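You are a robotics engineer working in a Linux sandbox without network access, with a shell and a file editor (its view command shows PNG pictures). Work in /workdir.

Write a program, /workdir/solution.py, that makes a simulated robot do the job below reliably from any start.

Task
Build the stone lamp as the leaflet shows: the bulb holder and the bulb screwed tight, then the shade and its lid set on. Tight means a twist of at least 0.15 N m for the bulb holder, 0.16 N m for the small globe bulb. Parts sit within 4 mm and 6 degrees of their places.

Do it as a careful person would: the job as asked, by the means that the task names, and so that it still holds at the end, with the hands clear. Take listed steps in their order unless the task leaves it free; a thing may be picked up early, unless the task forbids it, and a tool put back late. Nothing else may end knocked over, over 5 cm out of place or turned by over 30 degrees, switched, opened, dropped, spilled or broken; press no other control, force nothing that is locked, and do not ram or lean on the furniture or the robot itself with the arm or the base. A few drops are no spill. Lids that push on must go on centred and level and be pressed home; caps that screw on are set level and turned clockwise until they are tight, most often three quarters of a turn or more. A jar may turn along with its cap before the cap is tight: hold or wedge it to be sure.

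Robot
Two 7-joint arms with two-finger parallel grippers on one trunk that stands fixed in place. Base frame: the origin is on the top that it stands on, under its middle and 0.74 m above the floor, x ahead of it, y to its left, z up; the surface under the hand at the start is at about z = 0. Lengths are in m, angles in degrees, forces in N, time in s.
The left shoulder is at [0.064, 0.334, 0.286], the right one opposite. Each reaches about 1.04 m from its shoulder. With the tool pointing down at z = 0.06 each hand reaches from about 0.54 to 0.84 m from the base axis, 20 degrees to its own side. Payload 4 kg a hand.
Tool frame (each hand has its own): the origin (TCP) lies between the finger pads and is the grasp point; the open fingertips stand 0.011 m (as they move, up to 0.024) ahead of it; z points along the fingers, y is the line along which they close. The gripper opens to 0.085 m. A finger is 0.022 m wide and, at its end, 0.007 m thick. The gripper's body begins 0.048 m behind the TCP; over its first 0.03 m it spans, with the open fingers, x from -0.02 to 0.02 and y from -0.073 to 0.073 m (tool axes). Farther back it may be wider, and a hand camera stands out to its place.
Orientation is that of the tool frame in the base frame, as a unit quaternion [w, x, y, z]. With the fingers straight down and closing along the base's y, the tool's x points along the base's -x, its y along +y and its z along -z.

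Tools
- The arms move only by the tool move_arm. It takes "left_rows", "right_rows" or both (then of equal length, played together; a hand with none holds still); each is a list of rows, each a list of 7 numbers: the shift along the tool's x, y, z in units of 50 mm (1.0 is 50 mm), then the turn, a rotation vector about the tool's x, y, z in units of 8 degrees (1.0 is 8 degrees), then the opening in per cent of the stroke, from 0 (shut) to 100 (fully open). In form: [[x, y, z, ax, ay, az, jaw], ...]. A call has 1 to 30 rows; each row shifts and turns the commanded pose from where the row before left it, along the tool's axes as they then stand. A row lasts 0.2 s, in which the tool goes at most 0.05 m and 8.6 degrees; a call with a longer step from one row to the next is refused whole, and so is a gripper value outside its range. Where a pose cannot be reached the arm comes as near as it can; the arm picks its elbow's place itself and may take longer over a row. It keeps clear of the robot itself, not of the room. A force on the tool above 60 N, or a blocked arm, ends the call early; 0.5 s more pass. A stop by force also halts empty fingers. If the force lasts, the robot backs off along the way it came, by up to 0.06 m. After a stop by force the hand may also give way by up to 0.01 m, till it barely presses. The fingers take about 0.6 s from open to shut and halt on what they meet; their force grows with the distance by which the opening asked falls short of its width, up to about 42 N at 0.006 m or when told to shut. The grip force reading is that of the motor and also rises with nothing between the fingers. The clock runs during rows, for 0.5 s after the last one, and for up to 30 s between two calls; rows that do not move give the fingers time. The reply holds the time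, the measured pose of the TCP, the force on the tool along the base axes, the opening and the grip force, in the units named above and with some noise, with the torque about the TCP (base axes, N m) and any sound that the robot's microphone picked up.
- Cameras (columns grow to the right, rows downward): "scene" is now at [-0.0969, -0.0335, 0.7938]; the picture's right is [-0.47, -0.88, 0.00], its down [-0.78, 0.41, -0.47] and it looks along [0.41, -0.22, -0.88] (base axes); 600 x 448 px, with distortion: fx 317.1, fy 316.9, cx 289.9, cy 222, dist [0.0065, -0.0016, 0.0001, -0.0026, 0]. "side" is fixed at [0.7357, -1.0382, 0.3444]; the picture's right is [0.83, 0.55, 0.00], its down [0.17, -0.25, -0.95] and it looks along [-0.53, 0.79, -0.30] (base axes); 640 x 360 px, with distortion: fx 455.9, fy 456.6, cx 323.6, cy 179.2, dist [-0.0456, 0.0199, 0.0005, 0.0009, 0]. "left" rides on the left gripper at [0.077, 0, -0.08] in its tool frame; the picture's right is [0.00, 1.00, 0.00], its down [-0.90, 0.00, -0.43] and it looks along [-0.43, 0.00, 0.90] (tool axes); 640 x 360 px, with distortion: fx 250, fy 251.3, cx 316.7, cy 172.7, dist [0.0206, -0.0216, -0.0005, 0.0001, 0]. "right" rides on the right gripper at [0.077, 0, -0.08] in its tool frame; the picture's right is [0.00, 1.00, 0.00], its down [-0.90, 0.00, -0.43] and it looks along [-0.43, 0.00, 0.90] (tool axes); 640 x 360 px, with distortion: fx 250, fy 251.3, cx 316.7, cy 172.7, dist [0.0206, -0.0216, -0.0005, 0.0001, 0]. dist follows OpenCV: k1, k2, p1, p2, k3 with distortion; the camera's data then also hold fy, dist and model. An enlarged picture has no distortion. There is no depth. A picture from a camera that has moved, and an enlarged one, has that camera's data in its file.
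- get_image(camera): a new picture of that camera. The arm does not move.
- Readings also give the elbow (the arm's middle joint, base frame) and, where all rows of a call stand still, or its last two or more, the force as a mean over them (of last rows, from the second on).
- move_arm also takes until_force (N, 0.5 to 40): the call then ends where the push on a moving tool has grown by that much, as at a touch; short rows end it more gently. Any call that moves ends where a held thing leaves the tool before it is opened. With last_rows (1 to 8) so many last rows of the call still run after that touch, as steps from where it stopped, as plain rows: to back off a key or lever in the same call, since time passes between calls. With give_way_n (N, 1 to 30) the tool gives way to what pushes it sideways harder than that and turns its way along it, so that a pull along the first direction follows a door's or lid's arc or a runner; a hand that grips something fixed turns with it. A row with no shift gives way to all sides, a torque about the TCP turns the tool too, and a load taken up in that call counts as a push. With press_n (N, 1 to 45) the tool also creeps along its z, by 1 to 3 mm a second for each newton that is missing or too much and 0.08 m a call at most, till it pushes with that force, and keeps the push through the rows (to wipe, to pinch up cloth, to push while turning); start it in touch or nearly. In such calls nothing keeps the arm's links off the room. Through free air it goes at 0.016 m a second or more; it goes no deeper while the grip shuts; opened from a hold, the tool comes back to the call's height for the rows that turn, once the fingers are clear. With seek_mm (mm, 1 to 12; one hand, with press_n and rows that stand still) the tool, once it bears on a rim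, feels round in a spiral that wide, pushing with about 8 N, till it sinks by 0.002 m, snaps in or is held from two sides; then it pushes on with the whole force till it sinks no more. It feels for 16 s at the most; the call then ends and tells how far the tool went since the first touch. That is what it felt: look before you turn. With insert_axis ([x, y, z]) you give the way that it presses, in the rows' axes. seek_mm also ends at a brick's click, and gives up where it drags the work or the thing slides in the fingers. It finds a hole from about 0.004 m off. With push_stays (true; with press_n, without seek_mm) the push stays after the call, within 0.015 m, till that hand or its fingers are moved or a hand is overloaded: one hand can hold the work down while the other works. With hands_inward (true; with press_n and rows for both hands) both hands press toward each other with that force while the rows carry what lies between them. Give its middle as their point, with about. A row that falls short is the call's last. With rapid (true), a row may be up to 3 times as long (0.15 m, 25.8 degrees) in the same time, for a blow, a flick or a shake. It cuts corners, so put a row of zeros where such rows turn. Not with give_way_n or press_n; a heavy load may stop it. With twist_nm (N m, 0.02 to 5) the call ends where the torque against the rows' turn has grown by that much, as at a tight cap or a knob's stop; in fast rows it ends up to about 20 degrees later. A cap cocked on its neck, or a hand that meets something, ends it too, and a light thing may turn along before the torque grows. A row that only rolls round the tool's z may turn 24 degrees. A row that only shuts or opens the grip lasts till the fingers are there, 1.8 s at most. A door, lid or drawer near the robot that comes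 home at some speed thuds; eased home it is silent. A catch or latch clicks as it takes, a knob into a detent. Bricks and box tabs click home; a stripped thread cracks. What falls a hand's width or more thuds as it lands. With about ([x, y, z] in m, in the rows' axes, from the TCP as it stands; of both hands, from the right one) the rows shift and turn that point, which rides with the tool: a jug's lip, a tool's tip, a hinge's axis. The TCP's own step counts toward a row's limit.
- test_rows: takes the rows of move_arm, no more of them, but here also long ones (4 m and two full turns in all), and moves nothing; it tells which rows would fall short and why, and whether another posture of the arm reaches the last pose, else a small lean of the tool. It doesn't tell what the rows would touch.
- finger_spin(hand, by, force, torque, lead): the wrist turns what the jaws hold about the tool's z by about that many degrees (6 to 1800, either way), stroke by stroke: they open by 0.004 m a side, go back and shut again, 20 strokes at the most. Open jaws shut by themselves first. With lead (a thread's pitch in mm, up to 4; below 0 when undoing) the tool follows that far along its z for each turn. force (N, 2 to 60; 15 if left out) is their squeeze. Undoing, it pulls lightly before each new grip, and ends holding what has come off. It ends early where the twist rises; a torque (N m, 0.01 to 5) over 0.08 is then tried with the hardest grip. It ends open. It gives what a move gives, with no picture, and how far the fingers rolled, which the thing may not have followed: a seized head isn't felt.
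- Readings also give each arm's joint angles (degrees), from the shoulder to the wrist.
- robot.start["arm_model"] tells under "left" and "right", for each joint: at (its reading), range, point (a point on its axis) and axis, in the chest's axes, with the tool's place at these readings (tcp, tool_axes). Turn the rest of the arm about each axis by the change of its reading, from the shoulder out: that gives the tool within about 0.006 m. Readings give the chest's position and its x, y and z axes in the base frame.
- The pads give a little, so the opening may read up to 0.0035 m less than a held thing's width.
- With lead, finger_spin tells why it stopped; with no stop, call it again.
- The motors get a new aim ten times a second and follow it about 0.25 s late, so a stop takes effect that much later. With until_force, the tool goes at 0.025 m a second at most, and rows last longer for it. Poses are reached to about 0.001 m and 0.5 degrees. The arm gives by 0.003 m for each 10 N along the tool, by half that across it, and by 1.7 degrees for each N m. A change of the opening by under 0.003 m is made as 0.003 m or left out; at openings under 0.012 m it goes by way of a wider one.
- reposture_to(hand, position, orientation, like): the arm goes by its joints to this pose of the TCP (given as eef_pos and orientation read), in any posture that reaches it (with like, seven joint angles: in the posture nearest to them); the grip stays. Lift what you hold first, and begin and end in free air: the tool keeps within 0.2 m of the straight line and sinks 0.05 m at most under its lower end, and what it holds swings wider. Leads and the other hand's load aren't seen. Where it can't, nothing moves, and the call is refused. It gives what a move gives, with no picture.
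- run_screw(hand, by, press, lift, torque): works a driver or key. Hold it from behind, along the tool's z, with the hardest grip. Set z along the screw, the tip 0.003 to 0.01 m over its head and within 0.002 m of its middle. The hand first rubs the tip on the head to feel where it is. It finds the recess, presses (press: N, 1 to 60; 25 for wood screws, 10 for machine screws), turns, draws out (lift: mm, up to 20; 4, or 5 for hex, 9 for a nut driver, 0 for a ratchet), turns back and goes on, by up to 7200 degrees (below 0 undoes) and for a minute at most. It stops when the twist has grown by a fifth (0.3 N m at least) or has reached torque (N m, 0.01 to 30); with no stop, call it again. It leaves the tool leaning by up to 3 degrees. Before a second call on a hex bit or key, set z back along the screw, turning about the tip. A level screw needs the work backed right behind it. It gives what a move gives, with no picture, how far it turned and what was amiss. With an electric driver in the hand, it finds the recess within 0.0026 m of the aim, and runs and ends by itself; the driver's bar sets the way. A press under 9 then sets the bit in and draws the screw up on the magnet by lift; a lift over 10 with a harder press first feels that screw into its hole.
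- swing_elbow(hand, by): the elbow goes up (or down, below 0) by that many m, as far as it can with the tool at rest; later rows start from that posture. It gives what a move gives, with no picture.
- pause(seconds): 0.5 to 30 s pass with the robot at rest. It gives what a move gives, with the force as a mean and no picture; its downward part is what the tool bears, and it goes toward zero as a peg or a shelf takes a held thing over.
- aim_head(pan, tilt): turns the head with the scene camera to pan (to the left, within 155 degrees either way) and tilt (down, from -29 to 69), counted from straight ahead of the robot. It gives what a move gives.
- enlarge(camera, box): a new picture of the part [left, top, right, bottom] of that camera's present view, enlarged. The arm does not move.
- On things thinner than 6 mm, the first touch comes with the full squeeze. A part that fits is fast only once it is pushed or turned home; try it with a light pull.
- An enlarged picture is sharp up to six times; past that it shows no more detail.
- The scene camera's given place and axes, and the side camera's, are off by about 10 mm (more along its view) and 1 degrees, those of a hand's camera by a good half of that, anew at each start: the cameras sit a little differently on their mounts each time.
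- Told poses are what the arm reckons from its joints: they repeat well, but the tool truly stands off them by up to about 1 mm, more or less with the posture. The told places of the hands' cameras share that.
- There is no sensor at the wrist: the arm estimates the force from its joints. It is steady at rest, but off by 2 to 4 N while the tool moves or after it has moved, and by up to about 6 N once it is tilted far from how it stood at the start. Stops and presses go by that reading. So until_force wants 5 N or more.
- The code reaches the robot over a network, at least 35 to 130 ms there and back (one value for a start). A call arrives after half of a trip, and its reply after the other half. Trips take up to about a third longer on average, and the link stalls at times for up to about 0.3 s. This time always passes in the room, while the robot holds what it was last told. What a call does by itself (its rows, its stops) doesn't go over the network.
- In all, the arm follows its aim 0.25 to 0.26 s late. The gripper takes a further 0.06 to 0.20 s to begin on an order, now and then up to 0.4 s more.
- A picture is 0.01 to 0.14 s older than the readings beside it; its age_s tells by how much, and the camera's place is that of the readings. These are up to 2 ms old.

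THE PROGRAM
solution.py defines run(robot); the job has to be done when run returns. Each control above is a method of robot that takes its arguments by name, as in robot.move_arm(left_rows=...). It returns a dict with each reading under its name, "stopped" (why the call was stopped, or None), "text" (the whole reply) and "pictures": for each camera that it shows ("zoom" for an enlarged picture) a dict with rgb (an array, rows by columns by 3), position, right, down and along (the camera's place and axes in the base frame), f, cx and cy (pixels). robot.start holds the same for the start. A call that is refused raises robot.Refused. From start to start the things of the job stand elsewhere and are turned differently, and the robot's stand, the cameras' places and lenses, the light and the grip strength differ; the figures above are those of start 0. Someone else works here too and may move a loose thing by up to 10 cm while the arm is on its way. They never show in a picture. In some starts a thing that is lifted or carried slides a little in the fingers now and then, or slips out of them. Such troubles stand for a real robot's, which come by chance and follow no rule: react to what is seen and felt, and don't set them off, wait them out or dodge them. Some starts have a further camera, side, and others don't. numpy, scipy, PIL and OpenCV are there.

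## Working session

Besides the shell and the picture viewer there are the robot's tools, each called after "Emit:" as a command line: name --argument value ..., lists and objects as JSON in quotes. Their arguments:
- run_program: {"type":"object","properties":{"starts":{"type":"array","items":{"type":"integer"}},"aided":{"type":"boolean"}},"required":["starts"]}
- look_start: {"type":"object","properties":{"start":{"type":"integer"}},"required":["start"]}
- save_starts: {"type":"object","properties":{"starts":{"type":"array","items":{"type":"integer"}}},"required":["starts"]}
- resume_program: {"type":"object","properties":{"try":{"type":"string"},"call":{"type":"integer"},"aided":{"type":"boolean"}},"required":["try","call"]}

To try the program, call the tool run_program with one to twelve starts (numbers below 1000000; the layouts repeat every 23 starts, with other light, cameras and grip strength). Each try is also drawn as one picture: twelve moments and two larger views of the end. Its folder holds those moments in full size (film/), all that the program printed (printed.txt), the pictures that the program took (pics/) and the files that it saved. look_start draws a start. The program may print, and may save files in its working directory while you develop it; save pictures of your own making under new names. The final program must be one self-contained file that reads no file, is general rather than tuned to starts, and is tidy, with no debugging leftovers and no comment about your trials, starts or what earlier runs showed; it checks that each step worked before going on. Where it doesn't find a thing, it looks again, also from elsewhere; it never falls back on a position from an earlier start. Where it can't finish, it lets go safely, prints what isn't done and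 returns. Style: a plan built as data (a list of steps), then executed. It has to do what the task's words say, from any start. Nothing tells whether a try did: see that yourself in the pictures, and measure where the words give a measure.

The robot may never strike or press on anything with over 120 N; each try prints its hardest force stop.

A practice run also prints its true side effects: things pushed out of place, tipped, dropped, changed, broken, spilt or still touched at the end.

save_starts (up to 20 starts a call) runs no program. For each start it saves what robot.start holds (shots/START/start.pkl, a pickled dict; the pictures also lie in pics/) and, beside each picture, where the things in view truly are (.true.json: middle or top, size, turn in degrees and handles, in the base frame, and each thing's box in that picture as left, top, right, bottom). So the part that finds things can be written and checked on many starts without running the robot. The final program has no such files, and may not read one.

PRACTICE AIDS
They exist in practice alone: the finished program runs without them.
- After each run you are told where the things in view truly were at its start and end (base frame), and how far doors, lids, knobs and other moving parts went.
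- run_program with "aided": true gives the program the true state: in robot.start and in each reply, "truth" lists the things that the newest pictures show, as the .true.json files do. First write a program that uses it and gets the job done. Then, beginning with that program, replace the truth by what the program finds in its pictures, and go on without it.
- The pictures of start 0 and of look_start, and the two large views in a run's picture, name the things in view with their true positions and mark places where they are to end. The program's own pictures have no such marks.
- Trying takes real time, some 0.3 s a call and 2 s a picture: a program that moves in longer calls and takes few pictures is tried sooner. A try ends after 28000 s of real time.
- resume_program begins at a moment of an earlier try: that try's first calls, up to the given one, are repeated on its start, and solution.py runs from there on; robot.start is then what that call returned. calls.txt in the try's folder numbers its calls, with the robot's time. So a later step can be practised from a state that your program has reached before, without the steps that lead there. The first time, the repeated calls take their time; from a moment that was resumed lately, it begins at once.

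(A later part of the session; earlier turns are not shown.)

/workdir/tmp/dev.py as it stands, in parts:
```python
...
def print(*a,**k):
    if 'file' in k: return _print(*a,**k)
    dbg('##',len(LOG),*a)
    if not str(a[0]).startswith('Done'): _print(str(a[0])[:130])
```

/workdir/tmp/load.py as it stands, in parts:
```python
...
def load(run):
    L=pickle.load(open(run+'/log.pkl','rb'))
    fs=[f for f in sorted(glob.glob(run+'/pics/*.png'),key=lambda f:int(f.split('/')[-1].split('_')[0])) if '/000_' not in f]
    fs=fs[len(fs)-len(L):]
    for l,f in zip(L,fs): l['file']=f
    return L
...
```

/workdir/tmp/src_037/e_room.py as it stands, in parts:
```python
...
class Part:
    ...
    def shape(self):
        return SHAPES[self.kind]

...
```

```bash
cd /workdir && ls runs/037_start46 runs/037_start46/film; cat start0/pics/000_scene.json | head -60; python - <<'E'
import json,glob
for f in glob.glob('shots/0/pics/*scene*.true.json'):
    d=json.load(open(f))
    print({k:v for k,v in d.items() if k!='things'})
    for t in d['things']: print(t)
E
```

```text
runs/037_start46:
calls.txt
dbg.txt
film
film.png
log.pkl
pics
printed.txt
solution.py
state.pkl
survey.pkl

runs/037_start46/film:
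00_0s.png
01_42s.png
02_95s.png
03_146s.png
04_208s.png
05_292s.png
06_454s.png
07_630s.png
08_857s.png
09_1007s.png
10_1308s.png
11_1483s.png
{"position": [-0.0969, -0.0335, 0.7938], "right": [-0.4688, -0.8833, 0.0], "down": [-0.78, 0.4139, -0.4694], "along": [0.4146, -0.22, -0.883], "f": 317.1, "cx": 289.9, "cy": 222.0, "fy": 316.9, "dist": [0.0065, -0.0016, 0.0001, -0.0026, 0], "model": "radial", "age_s": 0.031}{'time_s': 0.0}
{'name': 'green stone disc', 'centre': [0.409, -0.009, 0.019], 'size': [0.058, 0.058, 0.013], 'yaw': -180.0, 'tilt': 0, 'foot_top_z': [0.012, 0.025], 'box': [186, 201, 207, 220]}
{'name': 'brass spacer', 'centre': [0.458, -0.504, 0.017], 'size': [0.022, 0.022, 0.009], 'yaw': -87.0, 'tilt': 0, 'foot_top_z': [0.012, 0.021], 'box': [333, 132, 340, 139]}
{'name': 'red stone disc', 'centre': [0.304, 0.035, 0.019], 'size': [0.054, 0.054, 0.013], 'yaw': -160.0, 'tilt': 0, 'foot_top_z': [0.012, 0.025], 'box': [184, 238, 206, 258]}
{'name': 'brass spacer', 'centre': [0.417, -0.529, 0.017], 'size': [0.022, 0.022, 0.009], 'yaw': 83.0, 'tilt': 0, 'foot_top_z': [0.012, 0.021], 'box': [346, 138, 354, 145]}
{'name': 'blue stone disc', 'centre': [0.28, -0.363, 0.019], 'size': [0.05, 0.05, 0.013], 'yaw': -167.0, 'tilt': 0, 'foot_top_z': [0.012, 0.025], 'box': [319, 186, 336, 203]}
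{'name': 'brass spacer', 'centre': [0.501, -0.466, 0.017], 'size': [0.022, 0.022, 0.009], 'yaw': -122.0, 'tilt': 0, 'foot_top_z': [0.012, 0.021], 'box': [316, 127, 323, 135]}
{'name': 'yellow stone disc', 'centre': [0.322, 0.14, 0.007], 'size': [0.046, 0.046, 0.013], 'yaw': -10.0, 'tilt': 0, 'foot_top_z': [0.0, 0.013], 'box': [146, 253, 165, 270]}
{'name': 'brass spacer', 'centre': [0.398, -0.421, 0.017], 'size': [0.022, 0.022, 0.009], 'yaw': 121.0, 'tilt': 0, 'foot_top_z': [0.012, 0.021], 'box': [321, 155, 327, 162]}
{'name': 'purple stone disc', 'centre': [0.475, -0.084, 0.019], 'size': [0.042, 0.042, 0.013], 'yaw': -130.0, 'tilt': 0, 'foot_top_z': [0.012, 0.025], 'box': [205, 176, 220, 190]}
{'name': 'brass spacer', 'centre': [0.358, -0.632, 0.005], 'size': [0.022, 0.022, 0.009], 'yaw': 119.0, 'tilt': 0, 'foot_top_z': [0.0, 0.009], 'box': [383, 141, 389, 148]}
{'name': 'white stone disc', 'centre': [0.239, -0.046, 0.014], 'size': [0.038, 0.038, 0.013], 'yaw': 131.0, 'tilt': 25, 'foot_top_z': [-0.003, 0.031], 'box': [226, 248, 241, 263]}
{'name': 'amber lamp shade', 'centre': [0.375, -0.344, 0.051], 'size': [0.058, 0.058, 0.078], 'yaw': 177.0, 'tilt': 0, 'foot_top_z': [0.012, 0.09], 'box': [297, 150, 317, 182]}
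{'name': 'brass shade lid', 'centre': [0.503, -0.595, 0.026], 'size': [0.058, 0.058, 0.028], 'yaw': -30.0, 'tilt': 0, 'foot_top_z': [0.012, 0.04], 'box': [344, 109, 361, 123]}
{'name': 'bulb holder', 'centre': [0.302, -0.454, 0.03], 'size': [0.059, 0.059, 0.036], 'yaw': 170.0, 'tilt': 0, 'foot_top_z': [0.012, 0.048], 'box': [340, 167, 360, 186]}
{'name': 'small globe bulb', 'centre': [0.431, -0.6, 0.025], 'size': [0.033, 0.033, 0.058], 'yaw': -3.0, 'tilt': 75, 'foot_top_z': [-0.001, 0.051], 'box': [358, 124, 376, 135]}
{'name': 'lamp leaflet', 'centre': [0.627, -0.03, 0.133], 'size': [0.42, 0.193, 0.265], 'yaw': -90.0, 'tilt': 0, 'foot_top_z': [0.0, 0.265], 'box': [49, 48, 253, 208]}
```

View /workdir/start0/pics/000_scene.png

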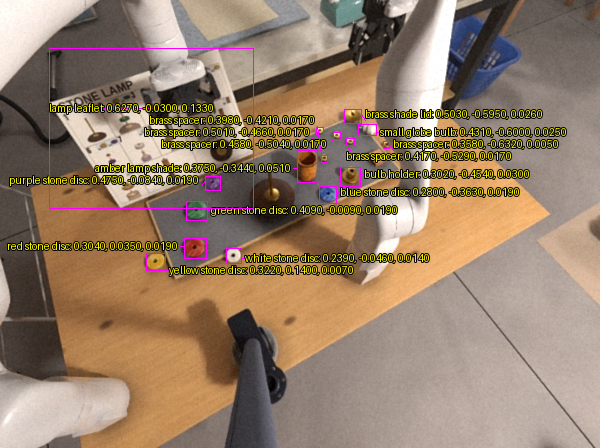

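```bash
cd /workdir && cat tmp/leaf.py; ls pics | head; ls runs | head -60; ls -la tmp/*.png
```

```text
import json,glob,pickle,cv2,numpy as np,collections
sz=collections.defaultdict(set)
ims=[]
for s in range(28):
    for f in sorted(glob.glob(f'shots/{s}/pics/*.true.json')):
        for t in json.load(open(f))['things']:
            sz[t['name']].add(tuple(t['size']))
    T=json.load(open(f'shots/{s}/pics/000_scene.true.json'))['things']
    l=[t for t in T if 'leaflet' in t['name']]
    if not l or s>22: continue
    c=np.array(l[0]['centre'])
    p=pickle.load(open(f'shots/{s}/start.pkl','rb'))['pictures']['scene']
    P=np.array([[c[0]+.05,c[1]+.21,.265],[c[0]+.05,c[1]-.21,.265],[c[0]-.097,c[1]-.21,0],[c[0]-.097,c[1]+.21,0]])
    d=P-p['position']; z=d@p['along']; uv=np.c_[p['cx']+p['f']*(d@p['right'])/z,p['cy']+p['f']*(d@p['down'])/z]
    H=cv2.getPerspectiveTransform(uv.astype('f4'),np.array([[15,15],[285,15],[285,205],[15,205]],'f4'))
    im=cv2.warpPerspective(p['rgb'][...,::-1],H,(300,220),flags=cv2.INTER_CUBIC); cv2.putText(im,str(s),(0,215),0,.6,(0,0,255),2); ims.append(im)
print(dict(sz))
while len(ims)%6: ims.append(ims[0]*0)
cv2.imwrite('tmp/a.png',np.vstack([np.hstack(ims[i:i+6]) for i in range(0,len(ims),6)]))
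003_start7
004_start7
005_start8
006_start8
007_start0
008_start0
009_start0
009_start1
009_start10
009_start11
009_start2
009_start3
009_start4
009_start5
009_start6
009_start7
009_start8
009_start9
010_start0
011_start0
012_start0
013_start4
014_start4
015_start4
016_start0
017_start0
018_start4
019_start0
019_start2
019_start3
019_start6
019_start8
020_start0
020_start4
021_start0
021_start4
022_start4
023_start4
024_start5
025_start4
026_start4
027_start0
027_start1
027_start2
028_start0
029_start0
030_start0
031_start0
032_start16
032_start17
032_start3
032_start6
032_start7
032_start8
033_start17
034_start12
034_start15
034_start17
034_start19
034_start22
-rw-r--r-- 1 agent agent 1366814 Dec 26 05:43 tmp/a.png
-rw-r--r-- 1 agent agent  687020 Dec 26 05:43 tmp/b.png
-rw-r--r-- 1 agent agent  431629 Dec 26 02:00 tmp/m0.png
-rw-r--r-- 1 agent agent 2547733 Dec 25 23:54 tmp/m1.png
-rw-r--r-- 1 agent agent 2528903 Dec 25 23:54 tmp/m2.png
```

View /workdir/runs/037_start46/film.png

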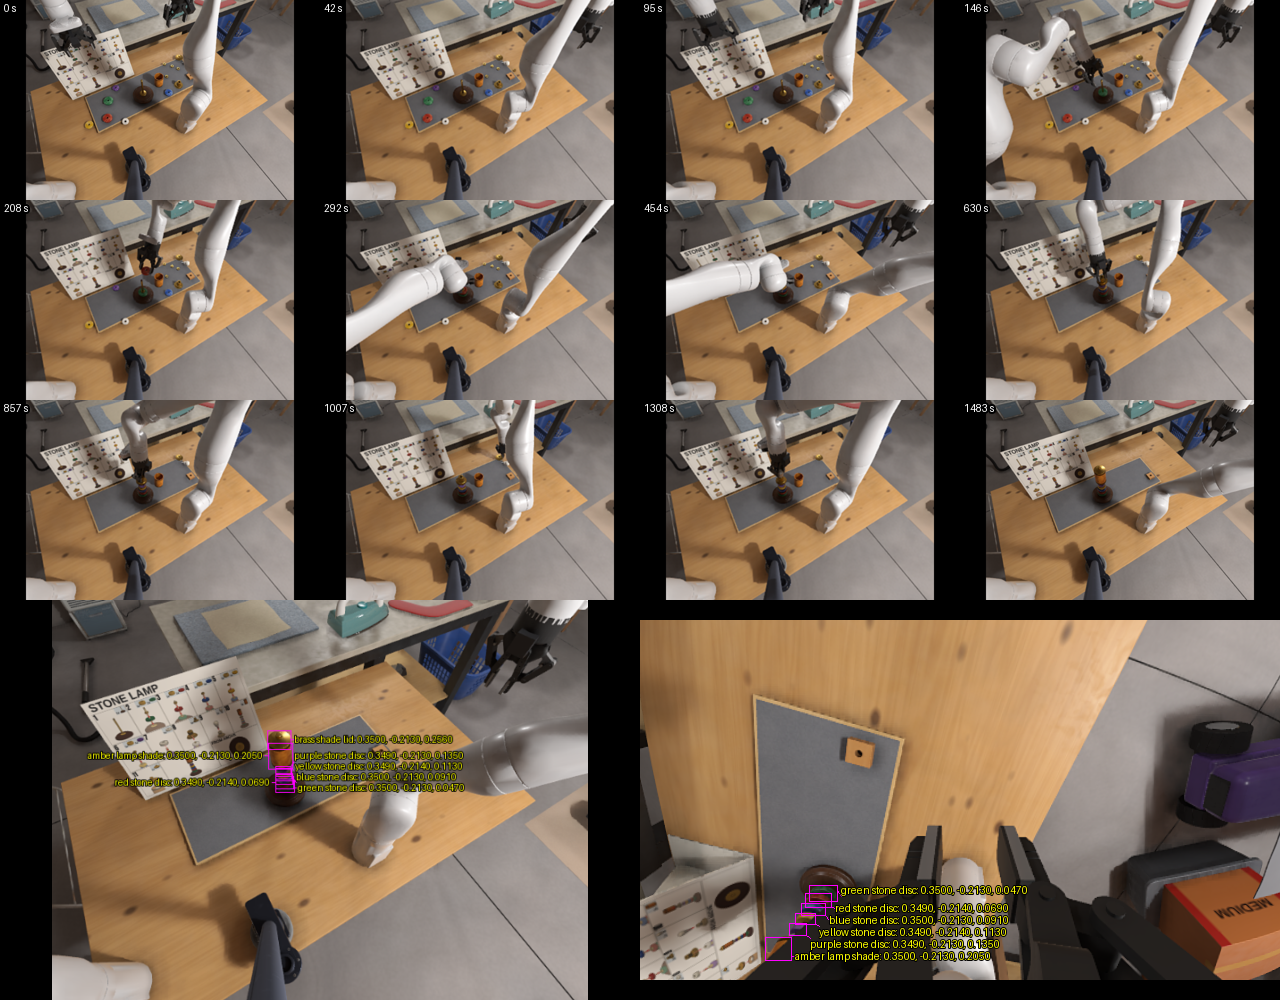

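```bash
cd /workdir && ls -d runs/00[0-8]* runs/01[0-8]*; for r in runs/00[1-6]* runs/01[0-8]*; do echo $r $(ls $r/pics/*.png 2>/dev/null| wc -l) $(head -c 150 $r/printed.txt | tr '\n' ' '); done; cat tmp/mont.py; cat tmp/sh.py
```

```text
runs/003_start7
runs/004_start7
runs/005_start8
runs/006_start8
runs/007_start0
runs/008_start0
runs/010_start0
runs/011_start0
runs/012_start0
runs/013_start4
runs/014_start4
runs/015_start4
runs/016_start0
runs/017_start0
runs/018_start4
runs/003_start7 14 2.49 times; it has an f, cx and cy of its own {'position': array([-0.1048, -0.0366, 0.7894]), 'right': array([-0.5532, -0.833 , 0. ]), 'down': ar
runs/004_start7 10 ['Refused', 'start'] [0.205, -0.451, 0.04] 0.16936659812927246 dict_keys(['stopped', 'text', 'right hand would fall short', 'truth', 'pictures']) righ
runs/005_start8 18 t: 19.1 left_eef_pos: [0.141, 0.5606, 0.4209] left_orientation: [-0.005, 0.821, 0.571, -0.001] left_contact_force: [5.4, 0.1, 0.1] left_mean force: [5
runs/006_start8 20 100 0.0853 60 0.0512 25 0.0213 0 0.0 100 0.0853 60 0.0512 25 0.0208 0 0.0
runs/010_start0 13 grip left [0.4061, -0.0056, 0.0367] open 0.0577 F [-0.4, 0.0, -0.2] M [0.06, -0.09, 0.06] t 29.2 green stone disc [0.408, -0.009, 0.218] yaw -1
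runs/011_start0 9 grip right [0.3016, -0.4548, 0.0483] open 0.0275 F [-0.8, -1.0, 0.9] M [0.08, 0.01, 0.07] t 27.1 bulb holder [0.346, -0.216, 0.195] yaw 171.0 t
runs/012_start0 16 [12.7, 9.0, -9.6, 118.9, 1.1, 53.0, -23.5] None 0 [0.05, 0.04, 0.03] [(171.0, 0.182), (-90.0, 0.092)] 0 -1.9 [0.27, 0.28, 0.25] [(170.0, 0.182), (-90.
runs/013_start4 4 Traceback (most recent call last): File "<frozen runpy>", line 203, in _run_module_as_main File "<frozen runpy>", line 88, in _run_code File "/o
runs/014_start4 20 grip right [0.2108, 0.0888, 0.0485] open 0.0276 F [-0.7, -1.8, -2.4] M [0.27, -0.15, 0.13] t 25.0 bulb holder [0.245, 0.285, 0.194] yaw -79.0 t
runs/015_start4 16 0.03 0 0.02 [('bulb ho', -76.0, 0.182), ('small g', -90.0, 0.213), ('lamp ba', -90.0, 0.092)] 0 58.2 0.09 [('bulb ho', -77.0, 0.182), ('small g', -91.
runs/016_start0 77 free 1 -8.1:-0.03:262 -9.2:0.02:262 -10.2:0.03:262 -11.1:0.07:262 [170.0, -92.0] -1 -10.2:0.04:262 -9.1:-0.04:262 -8.1:-0.05:262 -7.1:-0.02:262 [170.0
runs/017_start0 8 grip right [0.3747, -0.3437, 0.0782] open 0.058 F [-0.3, 0.7, 0.3] M [-0.07, 0.22, -0.03] t 172.2 amber lamp shade [0.349, -0.216, 0.219] yaw 1
runs/018_start4 79 left [-3.2 -3.8 0.8] [-0.07 -0.24 -0.14] [0.2448 0.2845 0.012 ] 36.7 20 right [-0. 0.4 -1.8] [ 0.28 0.3 -0.59] [0.2449 0.2856 0.012 ] 70.3 38 [0.
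import sys,cv2,numpy as np
# mont.py out cols width files...
out,cols,w=sys.argv[1],int(sys.argv[2]),int(sys.argv[3])
ims=[]
for f in sys.argv[4:]:
    i=cv2.imread(f); h=int(w*360/640); s=min(w/i.shape[1],h/i.shape[0]); i=cv2.resize(i,None,fx=s,fy=s,interpolation=cv2.INTER_AREA if s<1 else cv2.INTER_CUBIC)
    c=np.zeros((h,w,3),np.uint8); c[:i.shape[0],:i.shape[1]]=i[:h,:w]; cv2.putText(c,f.split('/')[-1][:-4],(3,14),0,.45,(0,255,255),1); ims.append(c)
while len(ims)%cols: ims.append(ims[0]*0)
cv2.imwrite(out,np.vstack([np.hstack(ims[i:i+cols]) for i in range(0,len(ims),cols)]))
exec(open('tmp/t1.py').read())
def roomof(l):
    S=l['room']; room=Room(); room.board,room.leaflet,room.lamp=U(S['board']),U(S['leaflet']),U(S['lamp'])
    room.built=list(S['built']); room.to_build=list(S['to_build']); room.parts=[Part(k,U(p),s) for k,p,s in S['parts']]; return room
def lv(l): return view(l,l['grey'],U(l['mount']))
def armof(l,room):
    arms=[Arm(None,l['st'],room,n) for n in ('left','right')]; arms[0].other,arms[1].other=arms[::-1]
    a=[a for a in arms if a.name==l['cam']][0]; a.mount=U(l['mount']); a.grey=l['grey']; return a
if __name__=='__main__':
    L=load('runs/'+sys.argv[1]); ims=[]
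    for i in sys.argv[3:]:
        raw=i.endswith('r'); i=int(i.strip('r')); l=L[i]; v=lv(l); nx=L[min(i+1,len(L)-1)]; room=roomof(nx); im=np.clip(v.rgb[...,::-1]*1.2,0,255).astype('u1').copy()
        T=room.things()+([(SHAPES[nx['held'][0]],toolpose(l)@U(nx['held'][1]))] if nx['held'] and l['held'] else [])
        for s,p in ([] if raw else T):
            P,A,O=s.lines(p.inward(v.camera.p),s.radius/8); P=p.outward(P); k=v.shows(P)&~hidden_by([t for t in T if t[1] is not p or t[0] is not s])(v,P)
            for q,o in zip(v.project(P)[k],O[k]): cv2.circle(im,(int(round(q[0]*16)),int(round(q[1]*16))),16,((0,255,0) if o else (255,0,255)),-1,cv2.LINE_AA,4)
        cv2.putText(im,f"{i} {l['by'][0]} {l['tag']}",(4,16),0,.6,(0,255,255),1); ims.append(cv2.resize(im,None,fx=.75,fy=.75,interpolation=cv2.INTER_AREA))
    sheet(ims,int(sys.argv[2]))
```

```bash
cd /workdir && python tmp/mont.py tmp/a.png 5 300 runs/005_start8/pics/*.png; ls runs/005_start8/pics/*.png
```

```text
runs/005_start8/pics/000_left.png
runs/005_start8/pics/000_right.png
runs/005_start8/pics/000_scene.png
runs/005_start8/pics/000_side.png
runs/005_start8/pics/009_scene.png
runs/005_start8/pics/014_left.png
runs/005_start8/pics/019_zoom.png
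runs/005_start8/pics/020_zoom.png
runs/005_start8/pics/023_zoom.png
runs/005_start8/pics/024_zoom.png
runs/005_start8/pics/028_zoom.png
runs/005_start8/pics/029_zoom.png
runs/005_start8/pics/032_zoom.png
runs/005_start8/pics/033_zoom.png
runs/005_start8/pics/038_zoom.png
runs/005_start8/pics/041_zoom.png
runs/005_start8/pics/045_zoom.png
runs/005_start8/pics/048_zoom.png
```

View /workdir/tmp/a.png

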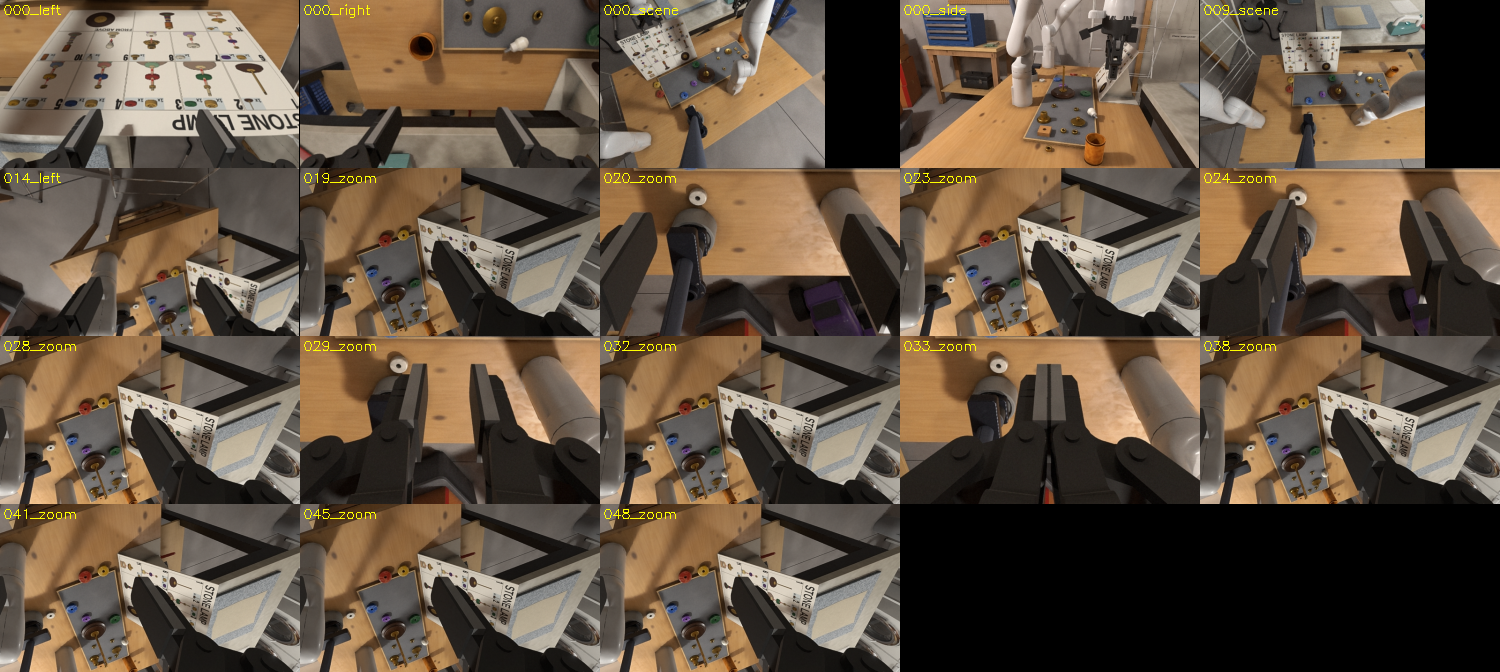

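```bash
cd /workdir && python tmp/mont.py tmp/a.png 6 260 runs/003_start7/pics/*zoom.png runs/004_start7/pics/*zoom.png runs/017_start0/pics/*.png runs/015_start4/pics/*.png; ls runs/003_start7/pics/*zoom.png runs/017_start0/pics/*.png; cat runs/017_start0/printed.txt | cut -c1-200 | head -40
```

```text
runs/003_start7/pics/001_zoom.png
runs/003_start7/pics/002_zoom.png
runs/003_start7/pics/003_zoom.png
runs/003_start7/pics/004_zoom.png
runs/003_start7/pics/005_zoom.png
runs/003_start7/pics/006_zoom.png
runs/003_start7/pics/007_zoom.png
runs/003_start7/pics/008_zoom.png
runs/003_start7/pics/009_zoom.png
runs/003_start7/pics/010_zoom.png
runs/017_start0/pics/039_zoom.png
runs/017_start0/pics/041_zoom.png
runs/017_start0/pics/043_zoom.png
runs/017_start0/pics/047_zoom.png
runs/017_start0/pics/057_zoom.png
runs/017_start0/pics/059_zoom.png
runs/017_start0/pics/062_zoom.png
runs/017_start0/pics/065_zoom.png
grip right [0.3747, -0.3437, 0.0782] open 0.058 F [-0.3, 0.7, 0.3] M [-0.07, 0.22, -0.03] t 172.2
       amber lamp shade [0.349, -0.216, 0.219] yaw 177.0 tilt 0
       brass shade lid [0.503, -0.595, 0.026] yaw -30.0 tilt 0
STOPPED stopped in row 4 (right hand): the force on the tool changed by as much as was asked; the commanded pose now lies on the row's line, as far along as the tool got
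down right [0.3481, -0.2161, 0.2415] open 0.058 F [0.2, -2.0, 1.0] M [0.3, 0.13, -0.05] t 178.2
       amber lamp shade [0.349, -0.217, 0.215] yaw 177.0 tilt 0
       brass shade lid [0.503, -0.595, 0.026] yaw -30.0 tilt 0
STOPPED stopped in row 10 (right hand): it sank and bears again, or is held from two sides; the commanded pose is now the measured one
    the right tool went since the first touch: [-0.0048, 0.0008, -0.0088] | stopped in row 10 (right hand): it sank and bears again, or is held from two sides; the commanded pose is now the measured o
seek right [0.3436, -0.2154, 0.2327] open 0.058 F [-0.2, -0.1, 0.6] M [-0.07, 0.09, 0.14] t 183.3
       amber lamp shade [0.345, -0.216, 0.206] yaw 177.0 tilt 0
       brass shade lid [0.503, -0.595, 0.026] yaw -30.0 tilt 0
       amber lamp shade [0.345, -0.216, 0.206] yaw 177.0 tilt 0
       brass shade lid [0.503, -0.595, 0.026] yaw -30.0 tilt 0
grip right [0.5033, -0.5956, 0.0541] open 0.0159 F [0.3, -0.9, 0.2] M [0.13, 0.21, 0.04] t 195.2
       amber lamp shade [0.345, -0.216, 0.206] yaw 177.0 tilt 0
       brass shade lid [0.344, -0.216, 0.264] yaw -30.0 tilt 1
STOPPED stopped in row 7 (right hand): the force on the tool changed by as much as was asked; the commanded pose now lies on the row's line, as far along as the tool got
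down right [0.3437, -0.2154, 0.2793] open 0.0159 F [0.1, -0.2, -0.3] M [0.09, 0.04, 0.05] t 203.4
       amber lamp shade [0.345, -0.216, 0.206] yaw 177.0 tilt 0
       brass shade lid [0.345, -0.216, 0.252] yaw -30.0 tilt 0
    the right tool went since the first touch: [-0.0002, -0.0007, -0.0014]
seek right [0.3435, -0.2162, 0.2777] open 0.0159 F [0.4, -0.2, 8.3] M [0.07, -0.02, 0.03] t 220.6
       amber lamp shade [0.345, -0.216, 0.206] yaw -178.0 tilt 0
       brass shade lid [0.344, -0.217, 0.252] yaw -24.0 tilt 0
       amber lamp shade [0.345, -0.216, 0.206] yaw -178.0 tilt 0
       brass shade lid [0.344, -0.217, 0.252] yaw -24.0 tilt 0
```

View /workdir/tmp/a.png

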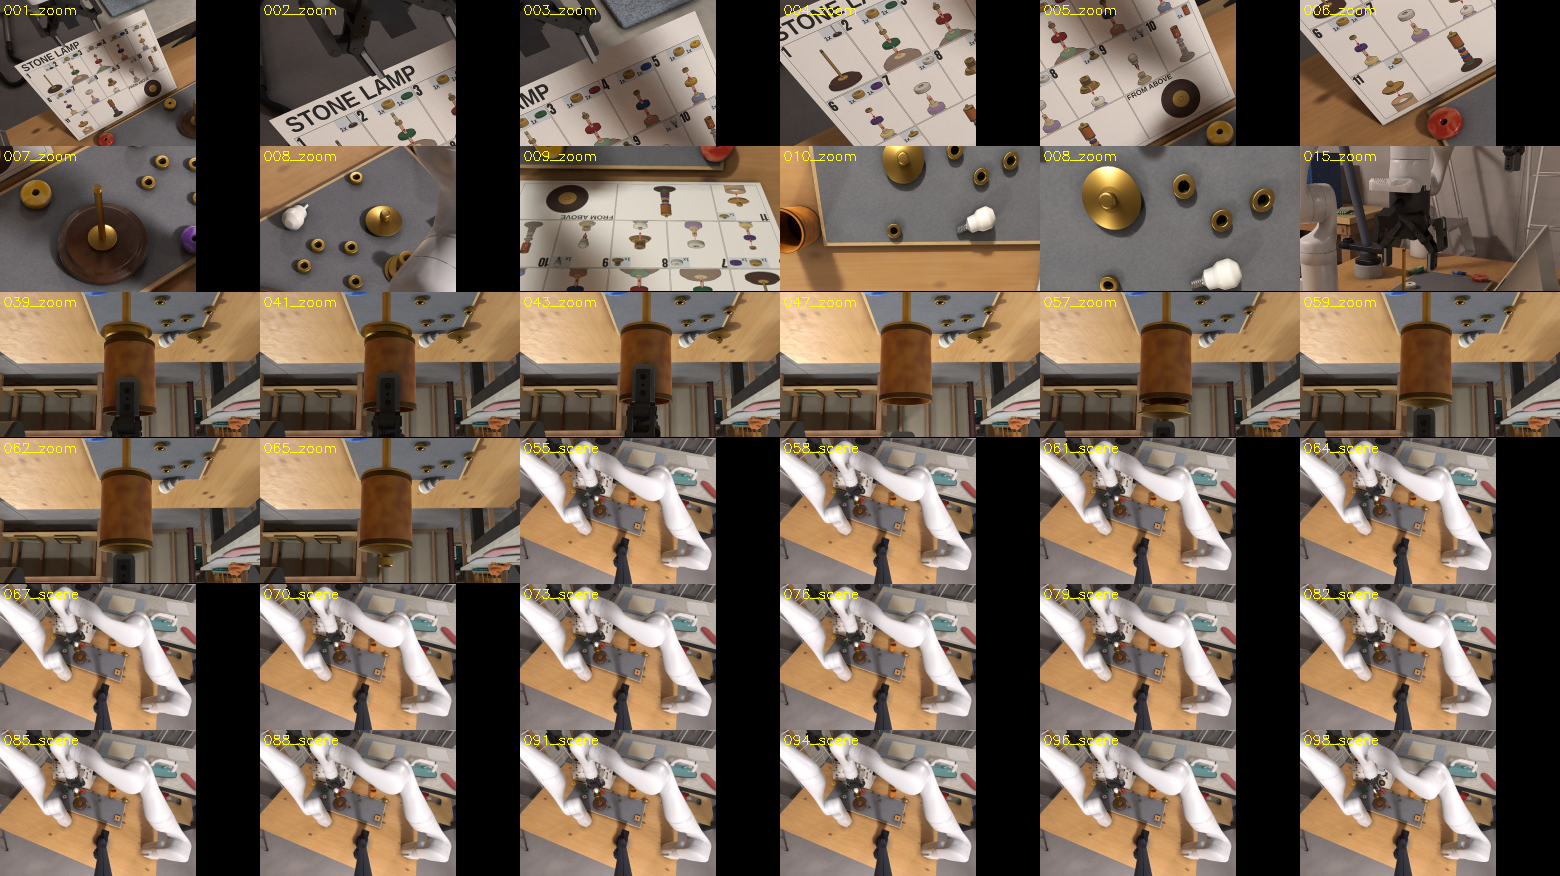

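```bash
cd /workdir && grep -l -i leaflet tmp/x*.py tmp/t*.py; for r in runs/02[0-9]* runs/03[01]* runs/033* runs/035*; do echo $r $(ls $r/pics/*.png 2>/dev/null| wc -l) $(tail -n 2 $r/printed.txt | tr '\n' ' ' | cut -c1-160); done; cat tmp/res.py; cat tmp/x9.py; cat tmp/x7.py | head -40
```

```text
tmp/x9.py
tmp/t1.py
tmp/t36.py
tmp/t37.py
tmp/t38.py
tmp/t41.py
tmp/t42.py
tmp/t44.py
tmp/t8.py
runs/020_start0 121 Stopped: the spacer is nowhere to be seen. Not done: put the spacer on; put the red stone on; put the spacer on; put the blue stone on; put the spacer on; put t
runs/020_start4 106 Stopped: it did not work in several attempts. Not done: put the spacer on; put the red stone on; put the spacer on; put the blue stone on; put the spacer on; pu
runs/021_start0 178 Stopped: the purple stone is nowhere to be seen. Not done: put the purple stone on; put the spacer on; put the white stone on; put cpu 66 t 771.8 pics 174 calls
runs/021_start4 153 Trying again to put the yellow stone on: the jaws closed to 0 mm, which is not the yellow stone's width. cpu 71 t 998.9 pics 149 calls 394 built 15
runs/022_start4 3 15 [0.2453 0.2857 0.2929] [-2.6 -0.8 15.2] after [('amber lamp s', [0.243, 0.286, 0.205], 0), ('brass shade ', [0.243, 0.286, 0.256], 0), ('bulb holder', [0.244
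runs/023_start4 7 0.28 70 [0.2175 0.2859 0.3707]
runs/024_start5 14 0.15 55 [ 0.5335 -0.0972 0.1297] 0.15 45 [ 0.536 -0.1761 0.1429]
runs/025_start4 4 [(0.49, np.float64(0.0)), (0.66, np.float64(0.2)), (0.61, np.float64(0.3)), (0.48, np.float64(0.4)), (0.54, np.float64(0.6)), (0.54, np.float64(0.6)), (0.56, np
runs/026_start4 4 None [ 0.0036 -0.0024 -0.0052] [-0.6 -0.8 28.7] after 2 [('amber lamp s', [0.245, 0.285, 0.205], 79.0, 0), ('brass shade ', [0.245, 0.285, 0.256], 54.0, 0), ('b
runs/027_start0 152 Trying again to screw the holder tight: it is not tight. cpu 59 t 1269.8 pics 148 calls 620 built 15
runs/027_start1 152 Trying again to put the yellow stone on: there is no clear way for the right hand. cpu 71 t 1008.3 pics 148 calls 385 built 15
runs/027_start2 173 Trying again to put the bulb on: the bulb does not sit in the fingers as it was taken. cpu 73 t 1154.8 pics 169 calls 427 built 15
runs/028_start0 15 [0.39, 0.37, 0.36] 52.1 [-2.3 -0.2 15.7] [('white stone', 49.0, [0.346, -0.214, 0.157]), ('bulb holder', -175.0, [0.346, -0.215, 0.181]), ('lamp base', -91.0, [
runs/029_start0 17 [0.27, 0.3, 0.36] 87.1 16.2 [31.0, 137.0, -92.0] None 0.05 [31.0, 137.0, -92.0]
runs/030_start0 23 [0.48, 0.65, 0.68, 0.34] 131.2 199.1 [3.0, 87.0, -110.0] -0.07 [3.0, 87.0, -110.0]
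runs/031_start0 1 twist_nm 0.25 [60, 60, 60, 44] twist_nm 0.3 [60, 8, 56, 60]
runs/033_start17 0 parked [14.0, -3.0, 14.0, 96.0, 0.0, 87.0, -0.0] neutral ok [-0.0, 6.0, 0.0, 86.0, 0.0, 87.0, 0.0] [ 0. 6. 0. 86. 0. 87. 0.] 536.4
runs/035_start12 12 Trying again to put the spacer on: the spacer was hemmed in and had to be slid out first. cpu 9 t 585.0 pics 11 calls 33 built 10
# res.py run picindex  -> tmp/restore.py ; prints the call number of that picture
import sys,pickle,base64; sys.path.insert(0,'tmp')
from load import load
run='runs/'+sys.argv[1]; L=load(run); i=int(sys.argv[2]); l=L[i]; S=pickle.load(open(run+'/state.pkl','rb'))
d=dict(room=l['room'],arms=S['arms'],held=l['held'],cam=l['cam'])
open('tmp/restore.py','w').write(f'''
import base64
def restore(robot):
    d=pickle.loads(base64.b64decode({base64.b64encode(pickle.dumps(d))!r})); U=lambda x:None if x is None else Pose(*x)
    st=robot.start; st['pictures']={{n:dict(f=250.,cx=316.7,cy=172.7) for n in('left','right')}}; st['pictures'].update({repr({k:{q:v[q] for q in('f','cx','cy')} for k,v in ((c,__import__('json').load(open(f'{run}/pics/000_{c}.json'))) for c in ('left','right'))})})
    b=Builder(robot); room=b.room; S=d['room']
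    room.board,room.leaflet,room.lamp=U(S['board']),U(S['leaflet']),U(S['lamp']); room.built=S['built']; room.to_build=S['to_build']; room.parts=[Part(k,U(p),s) for k,p,s in S['parts']]
    for a in b.arms:
        a.mount=U(d['arms'][a.name]['mount']); a.grey=d['arms'][a.name]['grey']; a.jaws=min(STROKE,a.opening)
        if a.name==d['cam']:
            b.busy=a
            if d['held']: a.held=Part(d['held'][0],U(d['held'][1])); a.jaws=0
    return b
''')
print('call',[x.split()[0] for x in open(run+'/calls.txt') if x.split()[-1]=='enlarge'][i],l['tag'],l['by'])

def run(robot):
    b=restore(robot); b.room.leaflet=Pose(np.array([.5325,.37,0]))
    old=plan_pick
    def forced(arms,part,step,shunned):
        return old(arms,part,step,shunned) if any(p.slide is not None for p in shunned) else plan_slide(arms,part)
    globals()['plan_pick']=forced
    try: b.put(PLAN[9])
    except Trouble as e: print('stop',e)
    b.withdraw()
def run(robot):
    b=restore(robot); room=b.room; arm=b.busy; room.built.append(('lid',.23))
    try:
        arm=b.grip_from_above('lid'); arm.set_jaws(0); _print('grip',arm.opening,arm.pose.p); T=arm.pose
        arm.follow(T.raised(.12)); o=arm.other
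        room.built.pop()
        # tilt the lid toward the other hand
        H=Pose(np.array([.40,.10,.36]),downward(-90,60))
        _print(arm.slack(H)); arm.travel(H)
        lid=(arm.pose@Pose(np.array([0,0,.034+.012]))).p
        poses=[p for d in (.22,.26) for l in (-60,-75,-90) for p in viewpoints(o,lid,d,l)]
        poses.sort(key=lambda p:angle_between((p@CAMERA).p-lid,arm.pose.axis))
        _print(go_to_any(o,poses),angle_between((o.pose@CAMERA).p-lid,arm.pose.axis)); o.close_up(lid,.05)
        o.park(); arm.travel(T.raised(.08)); arm.follow(T.raised(.006),step=.02); arm.settle(T.raised(.006))
        arm.follow(T.raised(-.008),step=.003,until_force=7); _print('touch',arm.pose.p-T.p,arm.read('contact_force'))
        r=arm.play([np.zeros(6)]*10,press_n=12,seek_mm=4); _print(r,arm.pose.p-T.p,arm.read('contact_force'))
        r=arm.play([np.zeros(6)]*10,press_n=30); _print(r,arm.pose.p-T.p,arm.read('contact_force'))
        r=arm.play([[0,0,0,0,0,s*1.] for s in (1,1,-1,-1,-1,-1,1,1)],press_n=30); _print(r,arm.pose.p-T.p,arm.read('contact_force'))
        arm.set_jaws(.03); room.built.append(('lid',.23)); b.rise(arm)
        side(b,arm,.235,'after',.04)
    finally: dump(b)
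```

```bash
cd /workdir && python tmp/mont.py tmp/a.png 4 400 runs/022_start4/pics/*.png runs/023_start4/pics/*.png runs/026_start4/pics/*.png runs/024_start5/pics/*.png; ls runs/024_start5/pics/*.png | tr '\n' ' '
```

```text
runs/024_start5/pics/000_left.png runs/024_start5/pics/000_right.png runs/024_start5/pics/000_scene.png runs/024_start5/pics/000_side.png runs/024_start5/pics/007_zoom.png runs/024_start5/pics/008_zoom.png runs/024_start5/pics/012_zoom.png runs/024_start5/pics/013_zoom.png runs/024_start5/pics/015_zoom.png runs/024_start5/pics/016_zoom.png runs/024_start5/pics/018_zoom.png runs/024_start5/pics/019_zoom.png runs/024_start5/pics/021_zoom.png runs/024_start5/pics/022_zoom.png 
```

View /workdir/tmp/a.png

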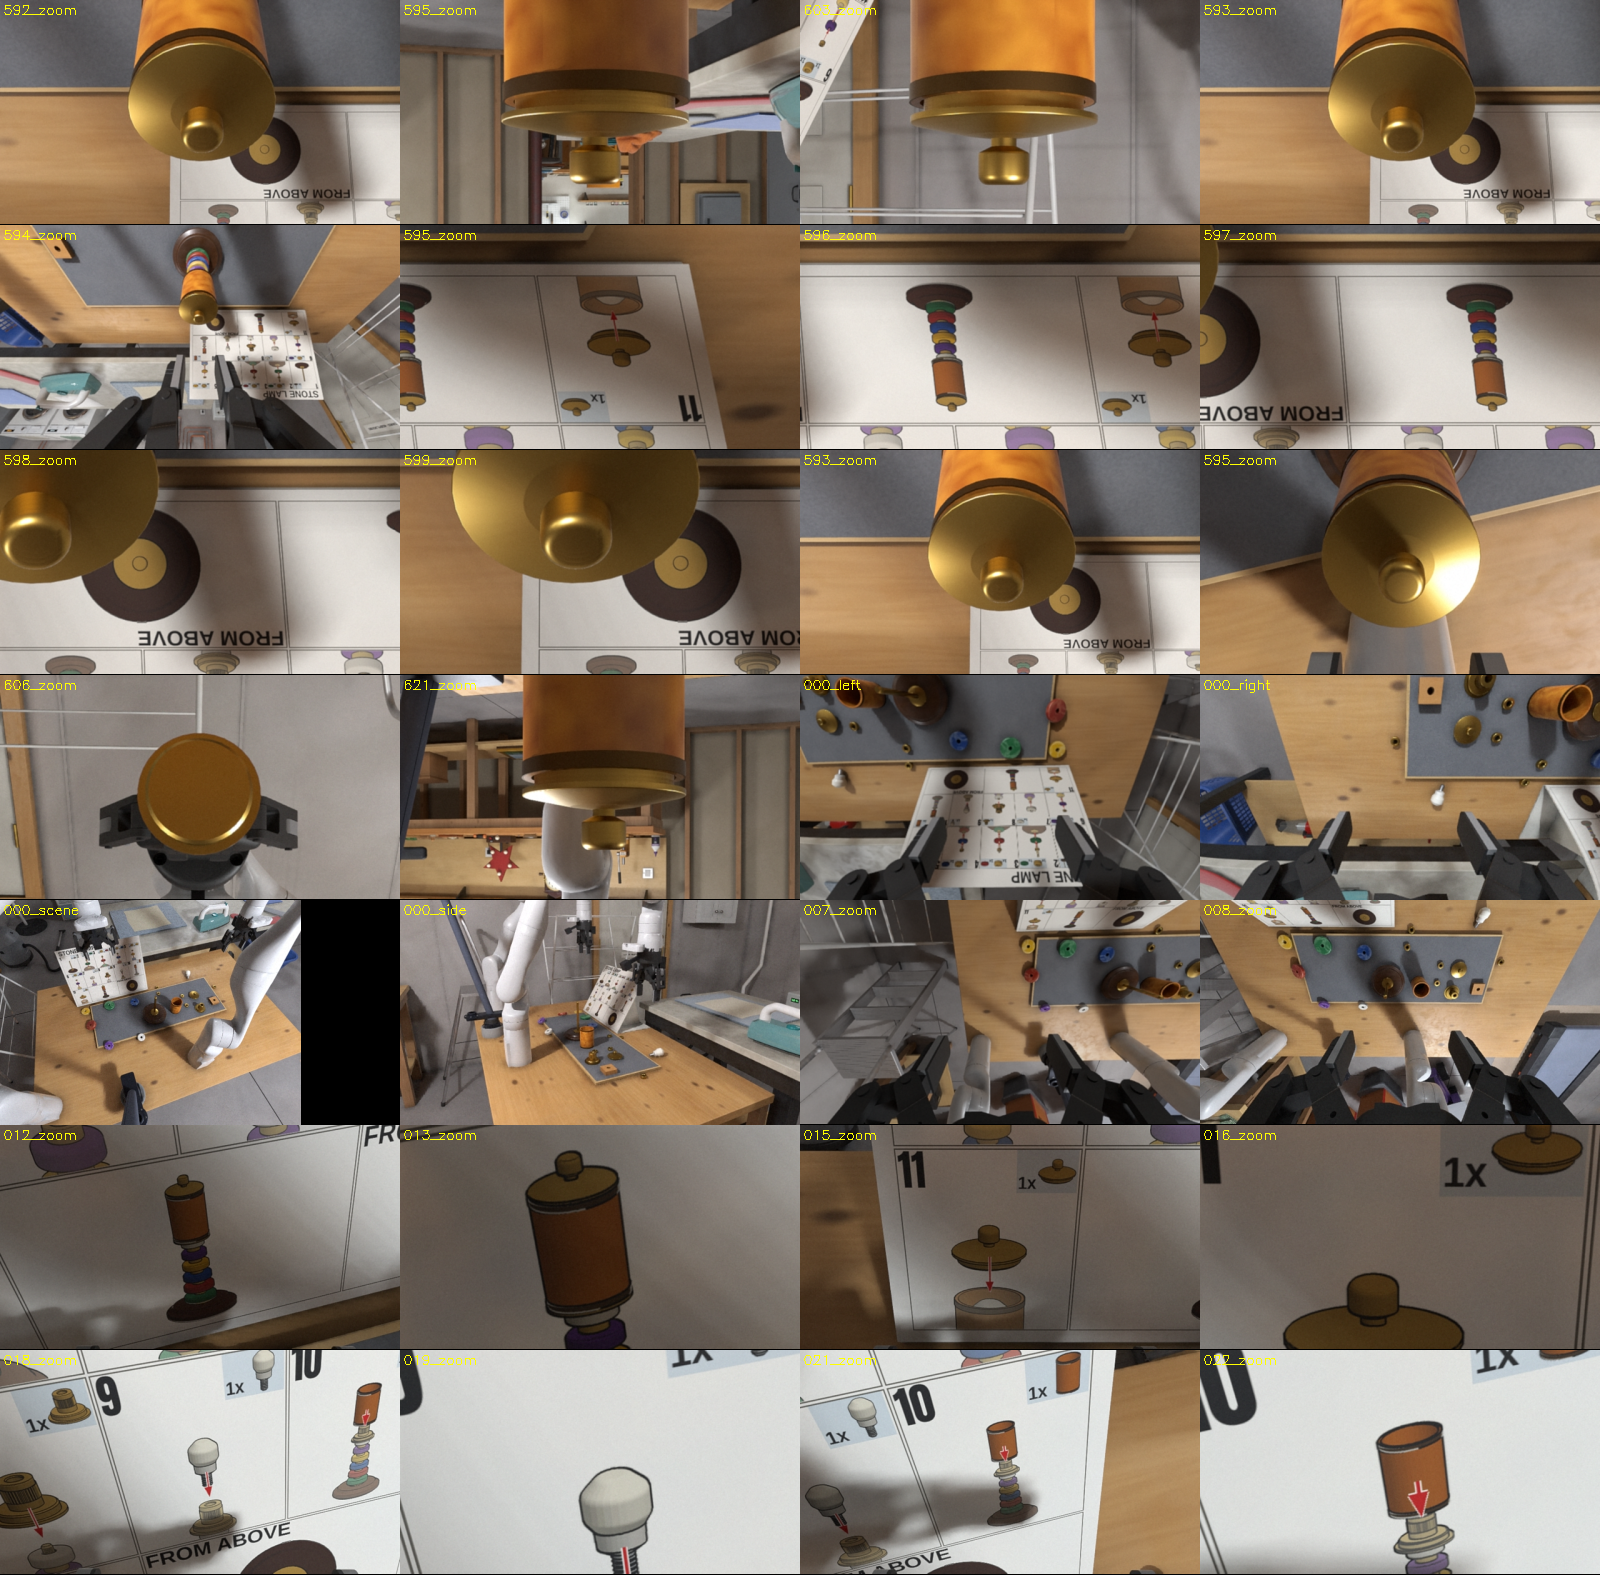

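```bash
cd /workdir && python - <<'E'
import cv2,numpy as np
a=cv2.imread('runs/024_start5/pics/015_zoom.png'); print(a.shape)
h,w=a.shape[:2]
c=a[int(h*.66):int(h*.95),int(w*.35):int(w*.6)]
c=cv2.resize(np.clip(c*2.6,0,255).astype('u1'),None,fx=5,fy=5,interpolation=cv2.INTER_CUBIC)
b=cv2.imread('runs/024_start5/pics/013_zoom.png'); b=np.clip(b*2.6,0,255).astype('u1')[:, int(w*.25):int(w*.65)]
b=cv2.resize(b,None,fx=2,fy=2,interpolation=cv2.INTER_CUBIC)
H=max(b.shape[0],c.shape[0]); o=np.zeros((H,b.shape[1]+c.shape[1],3),'u1'); o[:c.shape[0],:c.shape[1]]=c; o[:b.shape[0],c.shape[1]:]=b
cv2.imwrite('tmp/a.png',o); print(o.shape)
E
```

```text
(358, 640, 3)
(716, 1312, 3)
```

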